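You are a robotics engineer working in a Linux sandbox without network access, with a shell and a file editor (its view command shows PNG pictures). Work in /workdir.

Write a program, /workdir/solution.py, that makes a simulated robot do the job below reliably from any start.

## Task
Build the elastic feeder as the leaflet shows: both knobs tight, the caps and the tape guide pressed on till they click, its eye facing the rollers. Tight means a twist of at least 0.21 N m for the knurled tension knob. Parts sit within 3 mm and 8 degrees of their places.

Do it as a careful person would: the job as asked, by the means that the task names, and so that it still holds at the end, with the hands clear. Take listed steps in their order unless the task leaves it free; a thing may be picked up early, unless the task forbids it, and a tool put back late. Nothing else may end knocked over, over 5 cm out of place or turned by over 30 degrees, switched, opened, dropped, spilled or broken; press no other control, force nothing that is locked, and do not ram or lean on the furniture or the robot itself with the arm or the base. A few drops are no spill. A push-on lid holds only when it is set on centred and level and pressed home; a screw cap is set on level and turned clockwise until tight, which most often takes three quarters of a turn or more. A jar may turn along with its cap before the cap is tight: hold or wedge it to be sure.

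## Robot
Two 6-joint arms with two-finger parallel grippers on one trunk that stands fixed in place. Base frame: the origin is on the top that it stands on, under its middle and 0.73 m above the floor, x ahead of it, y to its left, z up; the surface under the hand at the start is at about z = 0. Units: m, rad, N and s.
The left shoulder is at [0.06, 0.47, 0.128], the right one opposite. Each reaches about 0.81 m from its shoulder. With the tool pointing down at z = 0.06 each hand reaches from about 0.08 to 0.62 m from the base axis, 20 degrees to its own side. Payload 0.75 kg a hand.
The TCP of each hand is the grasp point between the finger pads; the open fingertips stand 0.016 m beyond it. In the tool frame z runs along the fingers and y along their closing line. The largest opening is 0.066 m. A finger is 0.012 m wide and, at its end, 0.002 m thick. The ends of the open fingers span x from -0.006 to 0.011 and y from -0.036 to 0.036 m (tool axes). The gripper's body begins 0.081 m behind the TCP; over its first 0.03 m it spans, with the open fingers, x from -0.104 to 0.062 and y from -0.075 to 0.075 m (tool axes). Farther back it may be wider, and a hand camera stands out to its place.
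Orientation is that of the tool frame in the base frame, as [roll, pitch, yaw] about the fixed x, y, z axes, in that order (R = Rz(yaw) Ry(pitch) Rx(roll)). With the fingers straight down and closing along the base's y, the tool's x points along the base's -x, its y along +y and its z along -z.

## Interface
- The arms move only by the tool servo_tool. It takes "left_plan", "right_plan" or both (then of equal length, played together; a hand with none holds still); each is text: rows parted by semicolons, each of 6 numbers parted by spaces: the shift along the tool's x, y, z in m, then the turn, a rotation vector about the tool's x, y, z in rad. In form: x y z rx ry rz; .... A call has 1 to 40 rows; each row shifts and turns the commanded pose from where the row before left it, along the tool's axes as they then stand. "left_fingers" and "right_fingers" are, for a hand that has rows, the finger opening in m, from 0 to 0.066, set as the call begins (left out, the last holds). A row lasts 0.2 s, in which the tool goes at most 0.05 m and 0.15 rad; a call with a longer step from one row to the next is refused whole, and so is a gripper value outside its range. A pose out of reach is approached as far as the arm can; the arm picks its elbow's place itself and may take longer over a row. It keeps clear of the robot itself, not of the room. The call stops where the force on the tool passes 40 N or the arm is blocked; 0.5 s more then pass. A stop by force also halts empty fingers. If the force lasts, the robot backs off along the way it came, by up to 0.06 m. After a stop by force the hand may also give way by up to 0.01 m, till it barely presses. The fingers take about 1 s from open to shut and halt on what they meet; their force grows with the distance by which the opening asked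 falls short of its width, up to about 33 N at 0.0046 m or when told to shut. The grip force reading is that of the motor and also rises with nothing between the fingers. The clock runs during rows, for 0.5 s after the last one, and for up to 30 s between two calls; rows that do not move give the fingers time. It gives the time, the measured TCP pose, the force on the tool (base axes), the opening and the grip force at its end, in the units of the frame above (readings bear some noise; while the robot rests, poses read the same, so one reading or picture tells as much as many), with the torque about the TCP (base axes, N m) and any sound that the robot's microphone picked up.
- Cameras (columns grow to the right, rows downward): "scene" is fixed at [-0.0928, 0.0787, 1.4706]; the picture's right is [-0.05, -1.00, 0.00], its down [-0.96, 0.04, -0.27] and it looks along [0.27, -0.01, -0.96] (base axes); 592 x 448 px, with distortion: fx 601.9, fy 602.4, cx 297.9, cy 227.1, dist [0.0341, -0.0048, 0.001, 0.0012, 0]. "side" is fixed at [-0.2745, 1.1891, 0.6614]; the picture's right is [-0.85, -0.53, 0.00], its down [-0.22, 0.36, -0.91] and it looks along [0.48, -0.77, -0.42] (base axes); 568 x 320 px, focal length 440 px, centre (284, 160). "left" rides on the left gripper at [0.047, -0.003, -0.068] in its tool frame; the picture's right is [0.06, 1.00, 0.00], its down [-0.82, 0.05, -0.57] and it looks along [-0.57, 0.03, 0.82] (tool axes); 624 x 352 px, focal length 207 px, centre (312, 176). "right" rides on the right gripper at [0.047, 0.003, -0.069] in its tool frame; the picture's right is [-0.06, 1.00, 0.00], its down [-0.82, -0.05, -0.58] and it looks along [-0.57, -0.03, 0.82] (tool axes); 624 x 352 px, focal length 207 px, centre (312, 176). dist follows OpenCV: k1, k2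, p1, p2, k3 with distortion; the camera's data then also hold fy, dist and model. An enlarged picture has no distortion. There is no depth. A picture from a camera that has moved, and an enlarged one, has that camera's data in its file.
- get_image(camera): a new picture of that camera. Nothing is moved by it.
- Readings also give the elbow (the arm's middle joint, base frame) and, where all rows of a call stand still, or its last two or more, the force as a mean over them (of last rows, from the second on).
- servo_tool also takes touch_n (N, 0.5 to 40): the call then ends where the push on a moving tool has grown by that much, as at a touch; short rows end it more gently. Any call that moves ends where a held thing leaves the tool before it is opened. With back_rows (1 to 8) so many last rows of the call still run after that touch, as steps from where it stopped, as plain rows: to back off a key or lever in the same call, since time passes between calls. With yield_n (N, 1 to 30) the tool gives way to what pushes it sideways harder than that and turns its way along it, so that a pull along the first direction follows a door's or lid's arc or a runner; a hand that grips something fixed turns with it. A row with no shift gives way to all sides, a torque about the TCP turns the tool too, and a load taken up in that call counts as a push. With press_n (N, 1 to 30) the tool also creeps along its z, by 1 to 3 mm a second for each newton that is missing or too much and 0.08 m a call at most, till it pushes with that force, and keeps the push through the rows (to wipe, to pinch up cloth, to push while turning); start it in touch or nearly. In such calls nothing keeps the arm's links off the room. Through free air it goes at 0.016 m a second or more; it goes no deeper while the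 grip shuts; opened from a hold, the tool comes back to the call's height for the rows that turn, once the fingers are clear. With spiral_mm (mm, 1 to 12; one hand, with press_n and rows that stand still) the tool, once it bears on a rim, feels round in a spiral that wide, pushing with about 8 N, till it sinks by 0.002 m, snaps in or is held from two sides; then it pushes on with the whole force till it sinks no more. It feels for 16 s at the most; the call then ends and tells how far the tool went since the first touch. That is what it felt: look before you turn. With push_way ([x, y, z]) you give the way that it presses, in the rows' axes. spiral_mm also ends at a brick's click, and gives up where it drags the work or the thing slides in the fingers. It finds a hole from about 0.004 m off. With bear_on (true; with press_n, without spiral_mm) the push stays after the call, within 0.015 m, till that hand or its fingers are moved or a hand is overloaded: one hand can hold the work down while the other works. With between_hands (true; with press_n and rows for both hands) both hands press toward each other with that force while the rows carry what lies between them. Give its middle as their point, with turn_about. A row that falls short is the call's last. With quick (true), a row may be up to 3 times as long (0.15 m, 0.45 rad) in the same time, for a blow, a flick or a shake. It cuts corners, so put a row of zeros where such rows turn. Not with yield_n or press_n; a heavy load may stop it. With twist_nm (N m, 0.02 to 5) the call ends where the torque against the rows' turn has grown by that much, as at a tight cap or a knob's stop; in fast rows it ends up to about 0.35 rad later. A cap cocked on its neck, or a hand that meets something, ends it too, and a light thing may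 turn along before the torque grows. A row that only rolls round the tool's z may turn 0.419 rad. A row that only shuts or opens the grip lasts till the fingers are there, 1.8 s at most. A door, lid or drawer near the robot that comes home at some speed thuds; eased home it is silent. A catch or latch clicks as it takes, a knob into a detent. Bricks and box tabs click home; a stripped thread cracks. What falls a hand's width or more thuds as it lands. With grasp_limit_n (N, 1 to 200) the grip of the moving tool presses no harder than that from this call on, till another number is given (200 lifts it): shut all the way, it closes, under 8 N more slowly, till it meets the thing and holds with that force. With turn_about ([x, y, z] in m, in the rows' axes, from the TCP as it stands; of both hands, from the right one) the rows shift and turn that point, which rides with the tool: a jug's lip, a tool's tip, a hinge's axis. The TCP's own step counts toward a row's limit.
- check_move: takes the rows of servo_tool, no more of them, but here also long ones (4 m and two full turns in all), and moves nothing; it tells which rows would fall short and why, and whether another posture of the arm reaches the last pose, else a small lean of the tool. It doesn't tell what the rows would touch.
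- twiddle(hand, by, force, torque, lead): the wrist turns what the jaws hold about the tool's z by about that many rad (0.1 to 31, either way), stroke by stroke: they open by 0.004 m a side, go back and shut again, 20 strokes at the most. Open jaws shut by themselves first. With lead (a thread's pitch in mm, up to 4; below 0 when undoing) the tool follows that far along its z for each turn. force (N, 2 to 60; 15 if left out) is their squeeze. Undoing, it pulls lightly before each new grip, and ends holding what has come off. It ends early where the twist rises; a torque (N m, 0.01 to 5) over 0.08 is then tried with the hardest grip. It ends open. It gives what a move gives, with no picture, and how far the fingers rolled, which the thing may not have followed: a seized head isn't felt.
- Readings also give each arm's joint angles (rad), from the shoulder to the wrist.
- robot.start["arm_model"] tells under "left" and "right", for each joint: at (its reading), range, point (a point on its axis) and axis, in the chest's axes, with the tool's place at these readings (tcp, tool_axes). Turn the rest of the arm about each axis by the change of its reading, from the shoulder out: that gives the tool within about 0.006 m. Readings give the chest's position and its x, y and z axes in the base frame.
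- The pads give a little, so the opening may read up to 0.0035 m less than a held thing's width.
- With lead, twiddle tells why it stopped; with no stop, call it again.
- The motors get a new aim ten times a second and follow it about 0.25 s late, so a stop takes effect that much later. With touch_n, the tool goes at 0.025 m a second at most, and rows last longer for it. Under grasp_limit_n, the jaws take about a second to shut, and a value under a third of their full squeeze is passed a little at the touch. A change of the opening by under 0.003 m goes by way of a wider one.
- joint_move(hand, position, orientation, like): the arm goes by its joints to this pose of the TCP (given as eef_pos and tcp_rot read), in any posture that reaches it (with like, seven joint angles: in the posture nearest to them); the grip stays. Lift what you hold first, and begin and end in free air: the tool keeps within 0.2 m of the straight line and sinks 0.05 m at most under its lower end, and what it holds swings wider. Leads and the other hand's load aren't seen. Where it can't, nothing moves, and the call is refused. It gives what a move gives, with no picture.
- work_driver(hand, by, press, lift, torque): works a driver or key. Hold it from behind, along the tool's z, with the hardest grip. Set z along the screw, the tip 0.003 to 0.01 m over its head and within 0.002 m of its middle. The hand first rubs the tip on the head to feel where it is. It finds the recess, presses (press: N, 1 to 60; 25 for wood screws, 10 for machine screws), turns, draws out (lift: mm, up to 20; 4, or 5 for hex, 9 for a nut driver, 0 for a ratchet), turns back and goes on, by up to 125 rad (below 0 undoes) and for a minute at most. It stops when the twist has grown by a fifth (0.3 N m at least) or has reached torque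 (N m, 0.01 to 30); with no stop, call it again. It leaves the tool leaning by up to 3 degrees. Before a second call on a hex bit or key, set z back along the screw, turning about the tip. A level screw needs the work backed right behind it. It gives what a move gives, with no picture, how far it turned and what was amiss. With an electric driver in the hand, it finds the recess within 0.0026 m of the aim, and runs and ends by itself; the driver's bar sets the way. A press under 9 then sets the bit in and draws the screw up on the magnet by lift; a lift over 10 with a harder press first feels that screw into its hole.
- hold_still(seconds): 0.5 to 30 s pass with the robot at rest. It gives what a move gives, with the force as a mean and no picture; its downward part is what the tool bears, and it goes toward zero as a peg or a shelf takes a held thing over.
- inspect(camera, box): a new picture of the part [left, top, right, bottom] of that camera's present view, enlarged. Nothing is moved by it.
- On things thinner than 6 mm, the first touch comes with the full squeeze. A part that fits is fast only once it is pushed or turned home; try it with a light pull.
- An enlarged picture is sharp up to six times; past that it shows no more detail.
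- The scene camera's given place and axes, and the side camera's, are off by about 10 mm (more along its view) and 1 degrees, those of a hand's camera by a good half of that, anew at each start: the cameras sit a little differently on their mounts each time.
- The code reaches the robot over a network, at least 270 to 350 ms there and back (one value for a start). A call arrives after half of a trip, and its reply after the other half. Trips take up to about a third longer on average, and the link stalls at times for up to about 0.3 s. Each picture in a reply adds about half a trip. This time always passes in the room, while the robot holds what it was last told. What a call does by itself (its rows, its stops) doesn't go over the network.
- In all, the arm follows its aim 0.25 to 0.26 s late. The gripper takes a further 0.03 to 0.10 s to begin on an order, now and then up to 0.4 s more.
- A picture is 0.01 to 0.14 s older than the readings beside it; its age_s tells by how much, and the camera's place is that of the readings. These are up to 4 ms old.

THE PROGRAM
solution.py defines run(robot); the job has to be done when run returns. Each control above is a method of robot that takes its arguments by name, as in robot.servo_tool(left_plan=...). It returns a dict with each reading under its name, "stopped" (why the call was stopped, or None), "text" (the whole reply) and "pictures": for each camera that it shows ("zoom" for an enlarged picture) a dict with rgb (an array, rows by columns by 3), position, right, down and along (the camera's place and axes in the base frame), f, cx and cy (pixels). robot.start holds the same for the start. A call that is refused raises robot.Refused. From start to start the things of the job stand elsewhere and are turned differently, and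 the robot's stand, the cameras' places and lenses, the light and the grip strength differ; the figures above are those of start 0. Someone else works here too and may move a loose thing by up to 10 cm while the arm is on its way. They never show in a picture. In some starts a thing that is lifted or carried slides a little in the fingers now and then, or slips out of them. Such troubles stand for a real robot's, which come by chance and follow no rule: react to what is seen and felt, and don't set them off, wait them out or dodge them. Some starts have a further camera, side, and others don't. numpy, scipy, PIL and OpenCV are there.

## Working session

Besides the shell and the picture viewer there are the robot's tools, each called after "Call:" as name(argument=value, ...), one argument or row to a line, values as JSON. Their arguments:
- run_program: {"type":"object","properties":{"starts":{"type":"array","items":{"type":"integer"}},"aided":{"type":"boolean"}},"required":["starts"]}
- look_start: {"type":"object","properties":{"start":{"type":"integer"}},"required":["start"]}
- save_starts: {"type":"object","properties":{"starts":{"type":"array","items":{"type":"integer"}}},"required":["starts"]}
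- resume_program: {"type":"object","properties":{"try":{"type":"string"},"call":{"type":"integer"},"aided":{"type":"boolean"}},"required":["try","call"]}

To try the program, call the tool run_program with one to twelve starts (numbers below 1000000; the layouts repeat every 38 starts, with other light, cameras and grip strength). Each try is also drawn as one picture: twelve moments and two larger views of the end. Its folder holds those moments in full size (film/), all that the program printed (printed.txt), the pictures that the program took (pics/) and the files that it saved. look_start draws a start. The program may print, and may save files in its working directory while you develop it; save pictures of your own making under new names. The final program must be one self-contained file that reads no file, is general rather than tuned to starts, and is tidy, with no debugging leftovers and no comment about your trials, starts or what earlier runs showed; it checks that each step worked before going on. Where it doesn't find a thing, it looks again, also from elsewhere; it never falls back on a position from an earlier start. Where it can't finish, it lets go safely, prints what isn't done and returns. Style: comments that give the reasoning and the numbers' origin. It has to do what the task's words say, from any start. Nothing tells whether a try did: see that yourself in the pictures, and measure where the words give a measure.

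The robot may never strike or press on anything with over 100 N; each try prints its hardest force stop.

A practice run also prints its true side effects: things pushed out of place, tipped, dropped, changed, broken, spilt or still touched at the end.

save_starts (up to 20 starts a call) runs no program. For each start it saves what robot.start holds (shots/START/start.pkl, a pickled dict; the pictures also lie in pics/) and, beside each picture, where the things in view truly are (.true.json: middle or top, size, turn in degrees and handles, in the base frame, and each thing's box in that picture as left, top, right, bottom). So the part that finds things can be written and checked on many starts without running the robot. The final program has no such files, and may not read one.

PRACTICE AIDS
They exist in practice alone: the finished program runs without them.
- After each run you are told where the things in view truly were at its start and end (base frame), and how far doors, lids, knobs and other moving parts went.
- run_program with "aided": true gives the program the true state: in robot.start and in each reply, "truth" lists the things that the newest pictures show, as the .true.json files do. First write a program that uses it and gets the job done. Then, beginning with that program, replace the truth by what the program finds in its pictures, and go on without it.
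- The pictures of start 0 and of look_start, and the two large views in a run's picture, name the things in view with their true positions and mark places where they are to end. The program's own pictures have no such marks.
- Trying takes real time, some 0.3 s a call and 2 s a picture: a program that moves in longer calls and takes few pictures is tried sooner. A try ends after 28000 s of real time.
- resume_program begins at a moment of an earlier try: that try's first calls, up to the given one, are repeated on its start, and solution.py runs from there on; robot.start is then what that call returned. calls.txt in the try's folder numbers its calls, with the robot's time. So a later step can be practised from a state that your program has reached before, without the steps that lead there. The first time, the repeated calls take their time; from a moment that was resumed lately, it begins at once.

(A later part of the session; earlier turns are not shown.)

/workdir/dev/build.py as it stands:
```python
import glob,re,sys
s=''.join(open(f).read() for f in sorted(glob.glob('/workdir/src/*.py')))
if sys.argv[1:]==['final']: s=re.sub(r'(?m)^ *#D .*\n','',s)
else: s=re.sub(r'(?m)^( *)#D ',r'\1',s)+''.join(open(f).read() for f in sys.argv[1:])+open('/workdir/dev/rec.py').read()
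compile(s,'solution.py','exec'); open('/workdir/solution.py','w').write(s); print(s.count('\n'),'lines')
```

```bash
cd /workdir && cat src/g_plan.py
```

```text
# ---------------------------------------------------------------- choosing the arm and the grip

# How far above a part's foot the fingertips stay, in mm: deep grips hold best and press in line.
TIP_HEIGHT = {"small roller": 7, "large roller": 7, "spool": 22, "guide": 8, "cap": 4.5, "knob": 3,
              "collar": 2.5, "bridge": 2, "pad": 2, "plate": 2}
# Leaning the fingers outward lengthens the reach by 0.2 m per rad; leaning them back keeps the hand off the shoulder.
TILTS = np.array([0.0, 0.12, 0.24, 0.36, 0.48, -0.26, -0.52])
# The gap between each open finger and a part: wide to take it, narrow among the pins.
WIDE_GAP, NARROW_GAP = 8 * MM, 4 * MM


def grip_on(part, yaw, tilt):
    """The tool's pose in the frame of a part that it holds."""
    tool = pointing_down((0, 0, 0), yaw, tilt)
    tips = TIP_HEIGHT[part.kind] * MM
    held = min(part.shape.height - tips, 0.024)
    # The middle of the pads' touch lies on the part's axis. The fingers are centred 2 mm off the tool's z,
    # but a knob belongs on that z, round which the wrist rolls.
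    tool[:2, 3] = -apply(tool, [0 if part.kind == "knob" else 2 * MM, 0, 0.016 - held / 2])[:2]
    tool[2, 3] = tips - apply(tool, [[-3 * MM, 0, 0.016], [6 * MM, 0, 0.016]])[:, 2].min()
    return tool


def rise_over(part):
    """How far the hand rises from its grip until the fingertips are level with the part's top."""
    return part.shape.top - TIP_HEIGHT[part.kind] * MM


def opening_for(part, gap):
    return min(0.066, 2 * (part.shape.radius + gap))


def turns_allowed(part):
    """Yaws of a grip in the part's frame: the bridge is held across, the guide's eye must lie between the fingers."""
    if part.kind == "bridge":
        return np.array([-90, 90]) * DEG
    if part.kind == "guide":
        return np.array([-110, -100, -90, -80, -70, 70, 80, 90, 100, 110]) * DEG
    return np.arange(-180, 180, 10) * DEG


class Surroundings:
    """The table as it is for one part: all else on it, with ever wider margins."""

    def __init__(self, table, part):
        self.part, self.mishaps, self.base = part, table.mishaps, table.calibration.base
        self.reliefs = [table.relief(margin, [part]) for margin in (1.5 * MM, 4 * MM, 8 * MM, 14 * MM)]

    def site(self, pose, gap=WIDE_GAP):
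        return Site(self, pose, rise_over(self.part) + 0.03, gap)

    def pin_site(self, step):
        return Site(self, self.base @ step.at(step.rest), step.entry - step.rest + 0.02, NARROW_GAP)

    def free_sites(self, near, count=10):
        """Free places on the table, at least 4 cm apart and as close as can be to all the points near."""
        relief, shape = self.reliefs[0], self.part.shape
        room = cv2.distanceTransform((relief.heights == 0).astype(np.uint8), cv2.DIST_L2, 5) * relief.CELL
        places = places_in(np.array([[0.1, -0.5], [0.56, 0.5]]), 0.01)
        # Close to its shoulder an arm has to fold up too far.
        places = places[np.min([np.linalg.norm((places - shoulder)[:, :2], axis=1) for shoulder in SHOULDER.values()], 0) > 0.26]
        spare = room[relief.cells(places)] - shape.radius
        # Room for the fingers is worth a longer reach.
        rank = np.max([np.linalg.norm(places[:, :2] - point[:2], axis=1) for point in near], 0) - 2 * np.minimum(spare, 0.04)
        chosen, sites = [], []
        for i in np.argsort(rank):
            if len(chosen) < count and spare[i] > 0.012 and all(np.linalg.norm(places[i] - other) > 0.04 for other in chosen):
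                poses = [on_table(*places[i, :2], yaw) for yaw in (np.arange(0, 180, 30) * DEG if self.part.kind in ORIENTED else [0])]
                poses = [pose for pose in poses if self.reliefs[2].headroom(apply(pose, shape.foot)) >= 0]
                chosen += [places[i]] if poses else []
                sites += [self.site(pose) for pose in poses]
        return sites


class Site:
    """A place where a part is taken or put, with the room round it. The hand comes down to it by rise."""

    def __init__(self, surroundings, pose, rise, gap):
        self.surroundings, self.part, self.pose, self.rise, self.gap = surroundings, surroundings.part, pose, rise, gap
        self.points = hand_points(opening_for(self.part, 0), opening_for(self.part, gap))
        self.known = {}

    def cost(self, arm, grip):
        """How awkward this grip is here, from 0 to about 8; infinite where it can't be had."""
        tool = self.pose @ grip
        q = np.array([arm.readings_at(tool), arm.readings_at(shifted(tool, UP * self.rise))])
        spare = min((q - JOINT_LOW).min(), (JOINT_HIGH - q).min())
        if spare < 0.02:
            return np.inf
        points = apply(tool, self.points)
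        room = sum(relief.headroom(points) > 0 for relief in self.surroundings.reliefs)
        # What has gone wrong from one side is better tried from another.
        mishaps = sum(np.linalg.norm((tool - other)[:2, 3]) < 0.03 and np.linalg.norm(turn_of(inverse(tool) @ other)) < 0.4
                      for other in self.surroundings.mishaps)
        return (np.inf, 6, 2, 0.5, 0)[room] + 8 * max(0, 0.25 - spare) + 6 * max(0, q[0, 2] - 2.5) + 0.1 * abs(q[0, 5]) + 2 * mishaps

    def costs(self, arm):
        """The costs of all grips, by tilt and yaw."""
        if arm not in self.known:
            self.known[arm] = np.array([[self.cost(arm, grip_on(self.part, yaw, tilt)) for yaw in turns_allowed(self.part)]
                                        for tilt in TILTS])
        return self.known[arm]


class Carry:
    """The best way for one hand to take a part from source to target; its cost is infinite if there is none."""

    def __init__(self, arms, source, target):
        self.source, self.target, self.part = source, target, source.part
        yaws = turns_allowed(self.part)
        # A knob's knurled rim holds poorly in leaning fingers.
        leaning = (14 if self.part.kind == "knob" else 4) * abs(TILTS)[:, None, None]
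        total = np.array([source.costs(arm)[:, :, None] + target.costs(arm)[:, None] + leaning for arm in arms])
        if self.part.kind in ORIENTED:
            # These fit only one way round, or half a turn from it.
            total[..., abs(np.sin(yaws[:, None] - yaws)) > 0.01] = np.inf
        best = hand, tilt, first, last = np.unravel_index(np.argmin(total), total.shape)
        self.cost, self.arm = total[best], arms[hand]
        self.grip, self.spin = grip_on(self.part, yaws[first], TILTS[tilt]), yaws[last] - yaws[first]


def plan_step(table, arms, part, step):
    """The next carry that brings this part to its seat, and the cost of all that are needed.

    Where no hand can do it well alone, the part is first put down where the other hand can take it.
    """
    surroundings, plans = Surroundings(table, part), []
    target = surroundings.pin_site(step)
    for gap, surcharge in ((WIDE_GAP, 0), (NARROW_GAP, 4)):
        source = surroundings.site(part.pose, gap)
        direct = Carry(arms, source, target)
        plans.append((direct.cost + surcharge, direct))
        for spot in surroundings.free_sites(SHOULDER.values()) if direct.cost > 4 else []:
            first = Carry(arms, source, spot)
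            plans.append((first.cost + Carry(arms, spot, target).cost + 4 + surcharge, first))
        if min(cost for cost, _ in plans) < 10:
            break
    cost, carry = min(plans, key=lambda plan: plan[0])
    return cost, carry, carry.target is target


def plan_strokes(table, arms, knob, pose):
    """The arm, its tilt and its yaws, clockwise, for the longest strokes on a knob at this pose; None if there are none."""
    site, yaws = Site(Surroundings(table, knob), pose, rise_over(knob) + 0.02, WIDE_GAP), turns_allowed(knob)
    plans = []
    for arm in arms:
        for tilt, costs in zip(TILTS, site.costs(arm)):
            for first in range(len(yaws)):
                order = (first - np.arange(len(yaws))) % len(yaws)
                length = np.argmin(costs[order] < 5)
                if length > 3:
                    merit = length - 10 * (tilt != 0) - 20 * abs(tilt) - 2 * costs[order[:length]].mean()
                    plans.append((merit, arm, tilt, yaws[first] - 10 * DEG * np.arange(length)))
    return max(plans, key=lambda plan: plan[0])[1:] if plans else None


# ---------------------------------------------------------------- the way there

def yaw_of(tool):
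    return heading(tool[:3, 1]) - np.pi / 2


def route(arm, goal, points, roomy, tight):
    """Tool poses from where the arm is to goal: round its shoulder, and as high as things on the way need.

    Beside things too tall to pass over, the relief with the tight margin counts in place of the roomy one.
    """
    start, pivot = arm.aimed_pose, SHOULDER[arm.side]
    ends = []
    for T in (start, goal):
        angle, waist = heading(T[:3, 3] - pivot), heading(T[:3, 3] - T[:3, 2] * HAND - pivot)
        ends.append([np.hypot(*(T[:2, 3] - pivot[:2])), angle, T[2, 3], wrap(yaw_of(T) - waist) + wrap(waist - angle)])
    ends = np.array(ends)
    lean = [about_z(-yaw_of(T)) @ T[:3, :3] for T in (start, goal)]
    change = ends[1] - ends[0]
    count = int(max(np.hypot(change[0], change[1] * ends[:, 0].max()) / 0.025, abs(change[1] + change[3]) / 0.1,
                    abs(change[3]) / 0.1)) + 2
    apart = np.maximum(0, abs(np.subtract.outer(np.arange(count), np.arange(count))) - 1)
    ways = []
    for inward in (0, 0.04, 0.08, 0.14, 0.22):
        poses, lift, blocked = [], [], 0
        for share in np.linspace(0, 1, count):
            r, angle, z, yaw = ends[0] + change * share
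            r -= inward * min(1, 1.5 * np.sin(np.pi * share))
            turn = about_z(angle + yaw) @ lean[0] @ turn_by(turn_of(lean[0].T @ lean[1]) * share)
            poses.append(frame((pivot[0] + r * np.cos(angle), pivot[1] + r * np.sin(angle), z), turn))
            below = apply(poses[-1], points)
            # Any loose part may have been moved, so the way also clears the tallest of them everywhere.
            gaps = [np.minimum(relief.gaps(below), below[:, 2] - SHAPES["spool"].top) for relief in (roomy, tight)]
            # No lift clears the robot's pole: such a way only counts as a bad one.
            blocked += sum(gap.min() < -0.4 for gap in gaps)
            needs = [0.015 - gap[gap > -0.4].min(initial=0.015) for gap in gaps]
            lift.append(needs[int(needs[0] > needs[1] + 0.12)])
        # Rise one step early and sink one late, and no steeper than 1 in 1.
        lift = (np.array(lift) - 0.025 * apart).max(1)
        poses = [shifted(T, UP * min(up, 0.3)) for T, up in zip(poses, lift)]
        ways.append((lift.max() + 0.3 * inward + 0.2 * blocked + 0.05 * sum(not arm.reaches(T) for T in poses), poses))
    return min(ways, key=lambda way: way[0])[1]
```

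```bash
cd /workdir && sed -n 1,330p src/h_work.py
```

```text
# ---------------------------------------------------------------- doing the job

class Setback(Exception):
    """Something went wrong that a fresh attempt can mend."""


class Unfinished(Exception):
    """The job can't go on."""


# At this height the fingertips, and whatever they hold, are above the finished feeder.
CLEAR = 0.17
# The knobs' thread: its pitch, and more turning (rad) than its 39 rad of length can take.
PITCH, LONGEST_TURN = 1.25 * MM, 60


def is_tight(twists):
    """Whether these readings of a knob's twist, each good to 0.03 N m, show more than the 0.21 N m asked.

    Up to 0.06 N m of a reading is the wrist's friction. The aim is 0.35 N m, but weak fingers begin to slip there.
    """
    return len(twists) >= 3 and np.mean(sorted(twists)[-3:]) > (0.35 if len(twists) < 10 else 0.3)


def resting(arm, aside=False):
    """Where an idle hand waits: out of the other's way, or (aside) out of the scene camera's view as well."""
    sign = np.sign(SHOULDER[arm.side][1])
    return pointing_down((0.12, 0.76 * sign, 0.3), 1.36 * sign) if aside else pointing_down((0.33, 0.5 * sign, 0.3), 0)


class Job:
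    # Views of the base (back, height, yaw, tilt) that differ enough to tell the joints' offsets apart.
    VIEWS = [(0.1, 0.24, 0, 0), (0.1, 0.2, 1.3, 0), (0.1, 0.2, -1.3, 0), (0.02, 0.17, 0, 0.45), (0.2, 0.2, 0, 0.3)]

    def __init__(self, robot):
        self.calibration = Calibration()
        self.arms = [Arm(robot, side, self.calibration) for side in SHOULDER]
        self.overview, self.table = Overview(robot), Table(self.calibration)
        self.base_lost = False
        self.hint = None  # where a part that has gone missing was last known to be
        self.done = []

    # ------------------------------------------------------------ moving

    def check(self, arm):
        if arm.load and arm.width < 1.5 * MM:
            raise Setback("the %s slipped out" % arm.load.kind)
        if arm.hitch or np.linalg.norm((arm.pose - arm.aimed_pose)[:3, 3]) > 0.02:
            arm.lost = True
            raise Setback("the %s arm was held up: %s" % (arm.side, arm.hitch or "it didn't arrive"))

    def lift(self, arm):
        """Takes a hand straight up out of whatever it is among."""
        if arm.aimed_pose[2, 3] < CLEAR - 5 * MM:
            arm.rise(CLEAR - arm.aimed_pose[2, 3])
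        if arm.lost:
            arm.jump(arm.aimed_pose)

    def travel(self, arm, goal, fingers=None):
        """Takes a hand over everything on the table to goal, after the other has made room."""
        other = self.arms[arm is self.arms[0]]
        if abs(other.pose[1, 3]) < 0.45 or other.pose[2, 3] < 0.25:
            self.move(other, resting(other))
        self.move(arm, goal, fingers)

    def move(self, arm, goal, fingers=None):
        if arm.lost:
            self.lift(arm)
        points = hand_points(arm.width, fingers or arm.width)
        if arm.load:
            points = np.vstack([points, apply(inverse(arm.grip), np.vstack([arm.load.shape.foot, np.zeros(3)]))])
        arm.land(goal, route(arm, goal, points, *(self.table.relief(margin, [arm.load]) for margin in (15 * MM, 2 * MM))), fingers)
        self.check(arm)

    def clear_view(self):
        for arm in self.arms:
            if np.linalg.norm((arm.pose - resting(arm, aside=True))[:3, 3]) > 0.08:
                self.travel(arm, resting(arm, aside=True))
        return self.overview.look()

    def view_of(self, arm, point, back, height, yaw=0.0, tilt=0.0):
        """A tool pose whose camera looks at point from the shoulder's side, drawn in until it is free and in reach."""
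        way, relief, points = heading(point - SHOULDER[arm.side]), self.table.relief(15 * MM), hand_points(0.066)
        for back in back + np.arange(0, 0.4, 0.02):
            pose = pointing_down((*(point - about_z(way)[:, 0] * back)[:2], height), way + yaw, tilt)
            if arm.reaches(pose) and relief.headroom(apply(pose, points)) > 0.015:
                return pose
        return None

    def sweep(self, near=None):
        """Pictures from the hands, with the area that each shows well; first those closest to near."""
        spots = [(arm, SHOULDER[arm.side] + about_z(angle * np.sign(SHOULDER[arm.side][1]))[:, 0] * reach)
                 for arm in self.arms for angle, reach in ((0.3, 0.34), (0.2, 0.56), (-0.3, 0.56), (-0.5, 0.3), (-0.75, 0.56), (-1.2, 0.45))]
        if near is not None:
            spots.sort(key=lambda spot: np.linalg.norm((spot[1] - near)[:2]))
        for arm, spot in spots:
            yield self.look_down(arm, spot), around(spot, 0.2)

    def look_down(self, arm, spot):
        pose = self.view_of(arm, spot, 0.1, 0.22)
        self.travel(arm, resting(arm) if pose is None else pose, fingers=0.066)
        return arm.look()

    def nearest_arm(self, position):
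        return min(self.arms, key=lambda arm: np.linalg.norm(position - SHOULDER[arm.side]))

    # ------------------------------------------------------------ getting to know the table

    def base_in(self, picture):
        """The base's pose in this picture's camera, the right way round, or None."""
        place = find_base(picture)
        spread = np.diag([0.02, 0.02, 0.03, 0.02, 0.02, 0.05]) ** 2
        fit = place is not None and fit_base(picture, inverse(picture.pose) @ on_table(*place), spread, 30)
        verdict = lettering(picture, fit[0]) if fit else 0
        #D dbg('base_in', place, verdict)
        if abs(verdict) < 0.08:
            return None
        return fit[0] if verdict > 0 else fit[0] @ frame(turn=about_z(np.pi))

    def locate_base(self):
        """Finds the base anew: in the scene picture, else with the hands."""
        for picture, _ in chain([(self.clear_view(), AREA)], self.sweep(np.array([0.25, 0, 0]))):
            pose = self.base_in(picture)
            if pose is not None:
                pose = picture.pose @ pose
                return self.calibration.place_base([*pose[:2, 3], heading(pose[:, 0])], 0.02)
        raise Unfinished("the feeder base isn't to be found")

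    def calibrate(self, arm):
        """Looks at the base from several sides until the arm's errors are known; returns the pictures."""
        for _ in range(3):
            pictures = []
            for view in self.VIEWS:
                pose = self.view_of(arm, self.calibration.base[:3, 3], *view)
                if pose is not None:
                    self.travel(arm, pose, fingers=0.066)
                    picture = arm.look()
                    if self.calibration.see_base(arm.side, arm.q, picture, 60 if len(pictures) < 3 else 14) is not None:
                        pictures.append((picture, arm.q))
            if len(pictures) >= len(self.VIEWS) - 1:
                for picture, q in pictures:
                    picture.pose = self.calibration.camera(arm.side, q)
                return [picture for picture, _ in pictures]
            self.locate_base()
        raise Unfinished("the %s hand can't make out the base" % arm.side)

    def prepare(self):
        for arm in self.arms:
            arm.jump(resting(arm))
        self.locate_base()
        pictures = [picture for arm in self.arms for picture in self.calibrate(arm)]
        whole = self.clear_view()
        pose = self.base_in(whole)
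        if pose is not None:
            correction = self.calibration.base @ inverse(pose) @ inverse(whole.pose)
            # A camera is a few centimetres and degrees off at most; more would mean that the base has moved.
            if np.linalg.norm((whole.pose @ pose - self.calibration.base)[:3, 3]) < 0.06 and np.linalg.norm(turn_of(correction)) < 6 * DEG:
                self.overview.correction, whole.pose = correction, correction @ whole.pose
        self.table.leaflet = find_leaflet(pictures + [whole])
        #D dbg('leaflet', None if self.table.leaflet is None else self.table.leaflet[:2, 3])
        for picture in self.overview.tiles(whole, places_in(AREA, 0.02)):
            self.table.absorb(picture)
        # Every part is also something to keep clear of, so all are sought before any is touched.
        for picture in pictures:
            if self.table.missing():
                self.table.absorb(picture, around(self.calibration.base[:3, 3], 0.25))
        if self.table.missing():
            for picture, area in self.sweep():
                self.table.absorb(picture, area)
                if not self.table.missing():
                    break
        #D dbg('missing', self.table.missing())
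        return True

    def search(self, found, near):
        """Looks again until found(): from above the place near, then everywhere, each time less strictly."""
        def looks():
            if near is not None:
                yield self.look_down(self.nearest_arm(near), near), around(near, 0.18)
            whole = self.clear_view()
            for area in ([] if near is None else [around(near, 0.12)]) + [AREA]:
                for picture in self.overview.tiles(whole, places_in(area, 0.02)):
                    yield picture, AREA
            yield from self.sweep(near)

        for lenience in (0, 0.1, 0.2):
            for picture, area in looks():
                self.table.absorb(picture, area, lenience)
                if found():
                    return True
        return False

    # ------------------------------------------------------------ close looks

    def see_loose(self, arm, part, slack):
        """A loose part's pose from an enlarged picture; a part that isn't there is struck off."""
        picture, bridge = arm.zoom_on(part.shape, part.pose, slack + 4 * MM), part.kind == "bridge"
        steps = steps_of(span(slack, MM), span(slack, MM), 0, 0, 0, span(slack / 0.1 * bridge, 1 * DEG))
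        pose, score = fit_shape(picture, part.shape, inverse(picture.pose) @ part.pose, steps, [0.02, 0.02, 0.8 * MM, 0.002, 0.002, 0.2 * bridge])
        #D before = part.pose; note_fit('table', part, picture, pose, score, 0)
        if score < CRISP:
            self.table.loose.remove(part)
            self.table.refuted.append(part)
            #D dbg('measure', part.kind, 'FAILED', round(score, 2))
            raise Setback("the %s isn't where it was seen" % part.kind)
        part.seen(picture, pose)
        #D dbg('measure', part.kind, ((part.pose - before)[:2, 3] / MM).round(1), 'yaw', round(heading(part.pose[:, 0]) / DEG), 'z', round((picture.pose @ pose)[2, 3] / MM, 1), round(score, 2))
        # The height as this camera sees it is the one that fits this hand.
        return frame((picture.pose @ pose)[:3, 3], part.pose[:3, :3])

    def see_load(self, arm):
        """Measures how the held part sits in the fingers, where it may have slid or tipped; False if it can't."""
        part, grip, best = arm.load, arm.grip, CRISP
        # Shutting shifts a part between the fingers. After that it can only slide along the pads or turn between them.
        near = [0.4 * MM, 0.4 * MM, 1 * MM, 0.008, 0.015, 0.01] if part.crispness else [1 * MM, 2 * MM, 0.6 * MM, 0.01, 0.015, 0.03]
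        far = [0.01, near[1], 0.01, near[3], 0.5, near[5]]
        usual = max(0.45, 0.85 * part.crispness)
        for reach, sideways, lean, spread in ((2 * MM, 2 * MM, 3 * DEG, near), (9 * MM, 1 * MM, 33 * DEG, far)):
            picture = arm.zoom_on(part.shape, arm.pose @ inverse(grip), reach + 3 * MM)
            tool = inverse(picture.pose) @ arm.pose
            steps = steps_of(span(reach, MM), span(sideways, MM), span(reach, MM), 0, span(lean, 3 * DEG), 0)
            pose, score = fit_shape(picture, part.shape, tool @ inverse(grip), steps, np.r_[spread[:5], spread[5] * (part.kind == "bridge")],
                                    pivot=grip @ frame((0, 0, 8 * MM)))
            #D note_fit('hand', part, picture, pose, score, 0); d = six_of(grip @ inverse(tool) @ pose); dbg('load', part.kind, ((inverse(tool) @ pose)[:3, 3] / MM).round(1), 'moved', (d[:3] / MM).round(1), (d[3:] / DEG).round(1), round(score, 2))
            if score > best:
                arm.grip = inverse(turn_to_eye(picture, pose, 20 * DEG) if part.kind == "guide" else pose) @ tool
                part.crispness, best = score, score + 0.03
            if score > usual:
                break
        return best > CRISP

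    def see_base(self, arm):
        """The base's pose as this hand sees it now; what is left of the arm's errors is then the same for both."""
        picture = arm.look()
        self.calibration.loosen_base(0.3 * MM)
        pose = self.calibration.see_base(arm.side, arm.q, picture, 14)
        if pose is None:
            self.base_lost = True
            raise Setback("the base isn't where it was")
        return self.calibration.camera(arm.side, arm.q) @ pose

    def see_on_pin(self, arm, part, base, highest):
        """A part's frame on the base if it shows on its pin with its foot no higher than that, else None."""
        step, lowest = part.step, part.step.seat[2, 3] - 3 * MM
        middle = base @ step.at((lowest + highest) / 2)
        picture = arm.zoom_on(part.shape, middle, (highest - lowest) / 3 + 4 * MM)
        # The pin holds it to within half a millimetre sideways.
        steps = steps_of(span(0.6 * MM, 0.6 * MM), span(0.6 * MM, 0.6 * MM), span((highest - lowest) / 2, 0.7 * MM), 0, 0, 0)
        pose, score = fit_shape(picture, part.shape, inverse(picture.pose) @ middle, steps,
                                [0.4 * MM, 0.4 * MM, 0.1, 0.005, 0.005, 0.005 * (part.kind == "bridge")])
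        found = inverse(base) @ picture.pose @ (turn_to_eye(picture, pose, 90 * DEG) if part.kind == "guide" else pose)
        #D note_fit('pin', part, picture, pose, score, 0, inverse(picture.pose) @ base @ step.seat); dbg('on pin', part.kind, ((found - step.seat)[:3, 3] / MM).round(1), 'yaw %.1f' % (heading(found[:, 0]) / DEG), round(score, 2))
        # What lies under a part has edges much like its own, the rollers' for the bridge most of all.
        if score < (0.6 if part.kind == "bridge" else 0.39) or np.linalg.norm((found - step.seat)[:2, 3]) > 3 * MM:
            return None
        return frame(found[:3, 3], about_z(heading(found[:, 0])))

    # ------------------------------------------------------------ taking and putting down

    def grasp(self, arm, part, grip, pose, locate):
        """Lines the open fingers up just over a part, goes down and shuts them.

        locate() measures the part's pose anew; the last one is returned.
        """
        for _ in range(3):
            for _ in range(3):
                if not arm.settle(shifted(pose @ grip, UP * (rise_over(part) + 6 * MM)), 1.2 * MM):
                    break
                self.check(arm)
                pose = locate()
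            arm.jump(arm.lower(pose @ grip))
            if 1.2 * MM < -arm.miss(pose @ grip)[2] < 6 * MM and not arm.hitch:
                arm.jump(arm.lower(shifted(arm.aimed_pose, UP * arm.miss(pose @ grip)[2])))
            self.check(arm)
            if np.linalg.norm(arm.miss(pose @ grip)[:3]) < 2.5 * MM:
                break
            arm.rise(rise_over(part) + 0.012)
        self.shut_on(arm, part)
        arm.load, arm.grip, part.crispness = part, inverse(pose) @ arm.pose, 0.0
        return pose

    def shut_on(self, arm, part):
        opening = arm.width
        arm.set_fingers(0)
        if not arm.holds(part):
            arm.set_fingers(opening)
            raise Setback("the fingers missed the %s" % part.kind)

    def pick(self, carry, winding):
        arm, part = carry.arm, carry.part
        planned = part.pose
        self.travel(arm, shifted(part.pose @ carry.grip, UP * max(rise_over(part) + 0.03, 0.065)), opening_for(part, carry.source.gap))
        self.table.absorb(arm.look(), around(part.position, 0.1))
        if part not in self.table.loose:
            raise Setback("the %s has gone" % part.kind)
        pose = self.see_loose(arm, part, 10 * MM)
        if part.winding != winding:
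            raise Setback("this spool isn't the %s one" % winding)
        site = Surroundings(self.table, part).site(part.pose, carry.source.gap)
        if site.cost(arm, carry.grip) > carry.source.cost(arm, carry.grip) + 2.5 or abs(six_of(inverse(planned) @ part.pose)[5]) > 0.3:
            raise Setback("things lie otherwise than planned")
        self.grasp(arm, part, carry.grip, pose, lambda: self.see_loose(arm, part, 4 * MM))
        self.table.loose.remove(part)
        # From here on the part's frame is turned so that it ends square with its target's.
        arm.grip = frame(turn=about_z(carry.spin)) @ arm.grip
        self.see_load(arm)

    def release(self, arm, gap):
        """Lets go. The push is taken off first, or the hand would lurch down as it opens."""
        part = arm.load
        arm.ease()
        arm.load = None
        arm.set_fingers(opening_for(part, gap))

    def put_down(self, arm, site):
        part, place = arm.load, site.pose[:3, 3]
        # Something may have been moved there. The view is from the side, since the load hides what is under it.
        view = self.view_of(arm, place, 0.12, 0.2, yaw=np.copysign(1.3, -arm.aim[5]))
        if view is not None:
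            self.travel(arm, view)
            self.table.absorb(arm.look(), around(place, 0.03))
            if self.table.relief(8 * MM, [part]).headroom(apply(site.pose, part.shape.foot)) < 0:
                raise Setback("the place for the %s is taken" % part.kind)
        self.travel(arm, shifted(site.pose @ arm.grip, UP * 0.07))
        self.see_load(arm)
        tool = site.pose @ arm.grip
        if not np.isfinite(site.cost(arm, arm.grip)):
            # A part that has tipped far in the fingers rights itself on the table.
```

```bash
cd /workdir && sed -n 331,660p src/h_work.py
```

```text
            tool = site.pose @ grip_on(part, yaw_of(arm.grip), 0)
        arm.land(shifted(tool, UP * 0.012))
        self.check(arm)
        arm.go(arm.lower(tool), step=4 * MM, rest=1)
        arm.push(3)
        pose = arm.pose @ inverse(arm.grip)
        if (arm.pose - tool)[2, 3] > 6 * MM:
            raise Setback("the %s didn't get down to the table" % part.kind)
        part.pose = on_table(*pose[:2, 3], heading(pose[:, 0]) if part.kind in ORIENTED else 0)
        self.release(arm, site.gap)
        self.table.loose.append(part)
        arm.rise(rise_over(part) + 0.02)

    def put_aside(self, arm):
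        """Puts the held part down at whichever free place nearby suits the way that it is held."""
        part = arm.load
        self.table.assign(part, None)
        sites = Surroundings(self.table, part).free_sites([arm.pose[:3, 3], SHOULDER[arm.side]])
        options = [(site.cost(arm, grip) + surcharge, yaw, site) for site in sites
                   for yaw in ([0, np.pi] if part.kind in ORIENTED else np.arange(0, 360, 20) * DEG)
                   for grip, surcharge in ((frame(turn=about_z(yaw)) @ arm.grip, 0), (grip_on(part, yaw + yaw_of(arm.grip), 0), 10))]
        cost, yaw, site = min(options, key=lambda option: option[0], default=(np.inf, 0, None))
        if not np.isfinite(cost):
            raise Unfinished("there is no place to put the %s down" % part.kind)
        arm.grip = frame(turn=about_z(yaw)) @ arm.grip
        self.put_down(arm, site)

    # ------------------------------------------------------------ fitting a part

    def offset(self, arm, step):
        """Looks at the held part and the base: the base's pose, the part's worst miss sideways, and its height."""
        if not self.see_load(arm):
            raise Setback("the %s can't be made out in the hand" % step.kind)
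        base = self.see_base(arm)
        pose, bores = inverse(base) @ arm.pose @ inverse(arm.grip), arm.load.shape.bores * [1, 1, 0]
        miss = np.linalg.norm((apply(pose, bores) - apply(step.seat, bores))[:, :2], axis=1).max()
        #D dbg('offset', ((pose - step.seat)[:2, 3] / MM).round(2), 'miss %.2f' % (miss / MM), 'over entry %.1f' % ((pose[2, 3] - step.entry) / MM), (turn_of(pose) / DEG).round(1))
        return base, miss, pose[2, 3]

    @staticmethod
    def felt_height(arm, base):
        return (inverse(base) @ arm.pose @ inverse(arm.grip))[2, 3]

    def line_up(self, arm, step, aside):
        """Brings the held part to 6 mm over its pin's tip, and aside; returns the base's pose, or None if it isn't in line."""
        # A bore is 0.5 mm wider in radius than its pin, and the bevels lead in as much again.
        for within in np.array([0.6, 0.6, 0.6, 0.6, 0.8, 0.8, 1.0]) * MM:
            base = self.offset(arm, step)[0]
            seated = base @ step.at(step.rest) @ arm.grip
            room = self.table.relief(0, [arm.load]).headroom(apply(seated, hand_points(arm.width)))
            if not arm.reaches(seated) or room < -5 * MM:
                raise Setback("the %s sits too badly in the fingers" % step.kind)
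            if not arm.settle(shifted(base @ step.at(step.entry + 6 * MM) @ arm.grip, aside), within):
                return base
            self.check(arm)
        return None

    def thread(self, arm, step):
        """Lines the held part up over its pin and lowers it onto the tip; returns the base's pose."""
        self.table.assign(arm.load, step)
        self.hint = apply(self.calibration.base, step.at(0)[:3, 3])
        self.travel(arm, self.calibration.base @ step.at(step.entry + 0.018) @ arm.grip)
        for push in (1.2, 2.4, -0.4):
            # A push on a bevel makes the arm give way sideways, so the aim lies against that by a newton or two.
            # While it sinks, the hand also creeps on by 0.2 mm the way that the waist last turned.
            aside = -push * arm.give - about_z(arm.aim[0])[:, 1] * 0.2 * MM
            base = self.line_up(arm, step, aside)
            if base is None:
                continue
            # On the tip it would stay 6 mm short; the arm is soft enough for that to do no harm.
            arm.jump(arm.lower(shifted(base @ step.at(step.entry - 6 * MM) @ arm.grip, aside)))
            self.check(arm)
            blocked = self.felt_height(arm, base) > step.entry - 2 * MM
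            #D dbg('entered', step.kind, '%.1f' % ((self.felt_height(arm, base) - step.entry) / MM), 'BLOCKED' if blocked else '')
            # A click in the pause for a picture would go unheard.
            if step.clicks and not blocked:
                return base
            base, miss, height = self.offset(arm, step)
            if miss < 1.5 * MM and height < step.entry - (1.6 if step.kind == "knob" else 3) * MM:
                return base
            arm.rise(0.018)
            self.check(arm)
        raise Setback("the %s won't go onto the pin" % step.kind)

    def press(self, arm, step, base):
        """Takes the held part down its pin, pushes it home and lets go; returns the height at which it was felt to stop."""
        arm.sounds.clear()
        height = (inverse(base) @ arm.aimed_pose @ inverse(arm.grip))[2, 3]
        # The arm pushes with 1 to 2 N for each mm that it aims too low, so short stages keep a jam harmless.
        for stage in np.linspace(height, min(height, step.rest), int(abs(height - step.rest) / 0.016) + 2)[1:]:
            arm.go(arm.lower(base @ step.at(stage) @ arm.grip), step=4 * MM, rest=1)
            if self.felt_height(arm, base) > stage + 9 * MM or arm.hitch:
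                break
        else:
            # It takes about 9 N to click; at 23 N the fingers slide.
            for force in [12, 20] if step.clicks else [3]:
                if "snap" not in arm.sounds[-1:] and not arm.hitch:
                    arm.push(force)
        height = self.felt_height(arm, base)
        #D dbg('pressed', step.kind, 'height %.1f' % ((height - step.rest) / MM), arm.sounds)
        self.release(arm, NARROW_GAP)
        return height

    def confirm(self, arm, part, felt):
        """Sees that a part just let go is home, and takes the hand off it."""
        step = part.step
        seen = self.see_on_pin(arm, part, self.see_base(arm), max(felt, step.rest) + 8 * MM)
        arm.rise(max(step.entry - step.rest, part.shape.top) + 0.01)
        # With the pin through it a part can't have gone elsewhere, even if the picture shows it poorly. A knob can.
        if seen is None and step.kind == "knob" or (felt if seen is None else seen[2, 3]) > step.rest + 2.5 * MM:
            raise Setback("%s isn't down" % step)
        if seen is not None and step.kind == "guide" and abs(heading(seen[:, 0])) > 6 * DEG:
            raise Setback("the guide's eye doesn't face the rollers")
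        if step.clicks and "snap" not in arm.sounds[-1:]:
            # What stays silent and down under two more full pushes has clicked unheard between two calls.
            part.silent_presses = 1 if arm.sounds else part.silent_presses + 1
            if part.silent_presses < 3:
                raise Setback("%s hasn't clicked" % step)

    def visit(self, arm, part, grip, gap):
        """Brings the open hand over a part's pin; returns the base's pose and the part's frame on it."""
        step = part.step
        self.travel(arm, self.calibration.base @ step.at(step.entry + rise_over(part) + 0.012) @ grip, opening_for(part, gap))
        for _ in range(2):
            base = self.see_base(arm)
            seen = self.see_on_pin(arm, part, base, step.entry + 2 * MM)
            if seen is not None:
                return base, seen
            arm.land(shifted(arm.aimed_pose, UP * 0.02))
            self.check(arm)
        self.table.assign(part, None)
        raise Setback("the %s isn't on its pin" % part.kind)

    def retake(self, part):
        """Takes a fresh hold of a part that is on its pin but not known to be home; returns the arm and the base's pose."""
        site = Surroundings(self.table, part).pin_site(part.step)
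        carry = Carry(self.arms, site, site)
        if not np.isfinite(carry.cost):
            raise Unfinished("no hand can get at %s" % part.step)
        base, seen = self.visit(carry.arm, part, carry.grip, NARROW_GAP)
        pose = self.grasp(carry.arm, part, carry.grip, base @ seen, lambda: self.see_base(carry.arm) @ seen)
        return carry.arm, pose @ inverse(seen)

    # ------------------------------------------------------------ the knobs

    def stroke(self, arm, knob, tool, yaw, last, twists):
        """Turns the held knob from yaw toward last, or until it is tight; returns the yaw reached.

        tool(yaw) is the hand's pose. Twists that are felt are added to the list.
        """
        single_steps, most = 2, len(twists) + 12
        while yaw > last + 0.09 and not is_tight(twists) and len(twists) < most:
            # The twist grows by 0.7 N m per rad and fades at rest, so once it is felt it is read after every 0.08 rad.
            path = [arm.readings_at(tool(turn)) for turn in np.arange(yaw, last, -0.08)[1:36]]
            if single_steps:
                arm.follow(path[:1])
            else:
                arm.follow(path, twist_nm=0.14)
            yaw += wrap(yaw_of(arm.aimed_pose) - yaw_of(tool(yaw)))
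            #D dbg('stroke', 'yaw %.2f' % yaw, 'twist %.3f' % arm.twist)
            if not arm.holds(knob):
                raise Setback("the fingers slid off the knob")
            if arm.twist > 0.13:
                twists.append(arm.twist)
            single_steps = 3 if arm.hitch or arm.twist > 0.13 else max(single_steps - 1, 0)
        return yaw

    def tighten(self, knob):
        """Screws a knob down, stroke by stroke, until it is tight."""
        step, opening = knob.step, opening_for(knob, WIDE_GAP)
        plan = plan_strokes(self.table, self.arms, knob, self.calibration.base @ step.at(step.rest))
        if plan is None:
            raise Unfinished("no hand can turn %s" % step)
        arm, tilt, yaws = plan
        base, seen = self.visit(arm, knob, grip_on(knob, yaws[0], tilt), WIDE_GAP)
        height, turned, twists = min(seen[2, 3], step.rest), 0.0, []

        def tool(yaw, rise=0.0):
            # The knob is upright, however the base seems to lean.
            return frame(apply(base, step.at(height + rise)[:3, 3]), self.calibration.base[:3, :3]) @ grip_on(knob, yaw, tilt)

        while True:
            if turned > LONGEST_TURN or len(twists) > 60:
                raise Unfinished("%s doesn't get tight" % step)
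            # The knob belongs on the axis that the wrist rolls round.
            for _ in range(4):
                base = self.see_base(arm)
                if not arm.settle(tool(yaws[0]), 0.9 * MM):
                    break
                self.check(arm)
            self.shut_on(arm, knob)
            try:
                # Aiming a little low lets the hand follow the thread.
                yaw = self.stroke(arm, knob, lambda turn: tool(turn, -1.5 * MM), yaws[0], yaws[-1], twists)
            finally:
                arm.set_fingers(opening)
            turned += yaws[0] - yaw
            height = max(height - PITCH * (yaws[0] - yaw) / (2 * np.pi), step.seat[2, 3])
            #D dbg('turned %.2f' % turned, is_tight(twists), np.round(twists, 2))
            if is_tight(twists):
                break
            if arm.lost:
                self.travel(arm, tool(yaws[0], rise_over(knob) + 0.012))
            else:
                arm.land(tool(yaws[0]), [tool(turn, 4 * MM) for turn in yaws[yaws > yaw][::-3]])
                self.check(arm)
        seen = self.see_on_pin(arm, knob, self.see_base(arm), step.entry)
        arm.rise(rise_over(knob) + 0.02)
        if seen is not None and seen[2, 3] > step.seat[2, 3] + 3.5 * MM:
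            raise Unfinished("%s is stiff before it is down" % step)

    # ------------------------------------------------------------ one step, with fresh attempts

    def fetch(self, step):
        """Picks up a part for this step; returns the arm, or None if it was only put within the other hand's reach."""
        def candidates():
            return [part for part in self.table.loose if part.kind == step.kind and part.winding == step.winding]

        # A spool that was only seen from above, where its flange hides the winding, is looked at first.
        hints = [part.position for part in self.table.loose if step.winding and part.kind == step.kind and not part.winding]
        if not candidates() and not self.search(candidates, (hints + [self.hint])[0]):
            raise Unfinished("the %s isn't to be found" % step.kind)
        cost, carry, direct = min((plan_step(self.table, self.arms, part, step) for part in candidates()),
                                  key=lambda plan: plan[0] - 10 * plan[1].part.score)
        arm, part = carry.arm, carry.part
        self.hint = part.position
        #D dbg('==', step, arm.side, 'cost %.1f' % cost, 'direct' if direct else 'via %s' % carry.target.pose[:2, 3], part.position[:2].round(3), 'tilt %.2f' % np.arccos(-carry.grip[2, 2]))
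        if not np.isfinite(cost):
            self.table.absorb(self.look_down(self.nearest_arm(part.position), part.position), around(part.position, 0.15))
            raise Setback("no hand can take the %s" % part.kind)
        self.pick(carry, step.winding)
        return arm if direct else self.put_down(arm, carry.target)

    def attempt(self, step):
        """One go at a step, from however far it has got; True once the step is done."""
        part = next((part for part in self.table.fitted if part.step is step), None)
        if part is None:
            arm = self.fetch(step)
            if arm is None:
                return False
            part, base = arm.load, self.thread(arm, step)
            self.confirm(arm, part, self.press(arm, step, base))
        elif step.kind != "knob":
            arm, base = self.retake(part)
            self.confirm(arm, part, self.press(arm, step, base))
        if step.kind == "knob":
            self.tighten(part)
        return True

    def recover(self):
        """Frees both hands. What is still held is put down; what was dropped is sought by the next attempt."""
        for arm in self.arms:
            self.lift(arm)
            if arm.load:
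                arm.set_fingers(0)
                if arm.width < 1.5 * MM:
                    part, arm.load, self.hint = arm.load, None, arm.pose[:3, 3] * [1, 1, 0]
                    # Only what slips out right over its pin can have fallen onto it.
                    if part.step and np.linalg.norm((apply(self.calibration.base, part.step.seat[:3, 3]) - self.hint)[:2]) > 0.03:
                        self.table.assign(part, None)
        for arm in self.arms:
            if arm.load:
                self.put_aside(arm)
        if self.base_lost:
            self.locate_base()
            self.calibrate(self.nearest_arm(self.calibration.base[:3, 3]))
            self.base_lost = False

    def insist(self, action, troubled=False):
        """Repeats an action, with the hands freed after each setback, until it reports success."""
        reason, self.hint, self.table.mishaps = "a part is put down and taken up again without end", None, []
        for _ in range(12):
            try:
                if troubled:
                    self.recover()
                troubled = False
                if action():
                    return
            except Setback as setback:
                #D dbg('SETBACK', setback)
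                troubled, reason = True, setback
                self.table.mishaps += [arm.pose for arm in self.arms if arm.pose[2, 3] < 0.2]
        raise Unfinished(reason)

    def build(self):
        self.insist(self.prepare)
        for step in STEPS:
            self.insist(lambda: self.attempt(step))
            self.done.append(step)
            #D note_step(self, step)

    def stand_clear(self):
        """Puts down whatever is held and takes both hands away."""
        self.base_lost = False
        self.insist(self.clear_view, troubled=True)


def run(robot):
    job = Job(robot)
    #D KEEP['job'] = job
    try:
        job.build()
        print("The feeder is built.")
    except (Unfinished, robot.Refused) as reason:
        undone = [str(step) for step in STEPS if step not in job.done]
        #D undone = undone[:1]; dbg('UNFINISHED', reason)
        print("Stopped because %s. Not done: %s." % (reason, "; ".join(undone)))
    try:
        job.stand_clear()
    except (Unfinished, robot.Refused) as reason:
        print("The hands aren't clear: %s." % reason)
```

```bash
cd /workdir && python dev/undef.py; python dev/build.py && wc -l solution.py && cp -r src src_v5
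```

```text
undefined set()
attrs ['CDLL', 'all', 'any', 'append', 'as_euler', 'as_matrix', 'as_rotvec', 'astype', 'copy', 'default_rng', 'dump', 'findall', 'format_exc', 'from_euler', 'from_matrix', 'from_rotvec', 'get', 'get_image', 'hold_still', 'inspect', 'inv', 'items', 'join', 'joint_move', 'mallopt', 'max', 'mean', 'min', 'norm', 'pop', 'process_time', 'reduce', 'remove', 'reshape', 'round', 'servo_tool', 'solve', 'sort', 'sum', 'svd', 'time', 'tolist', 'transpose', 'values']
unused []
2121 lines
2121 solution.py
```

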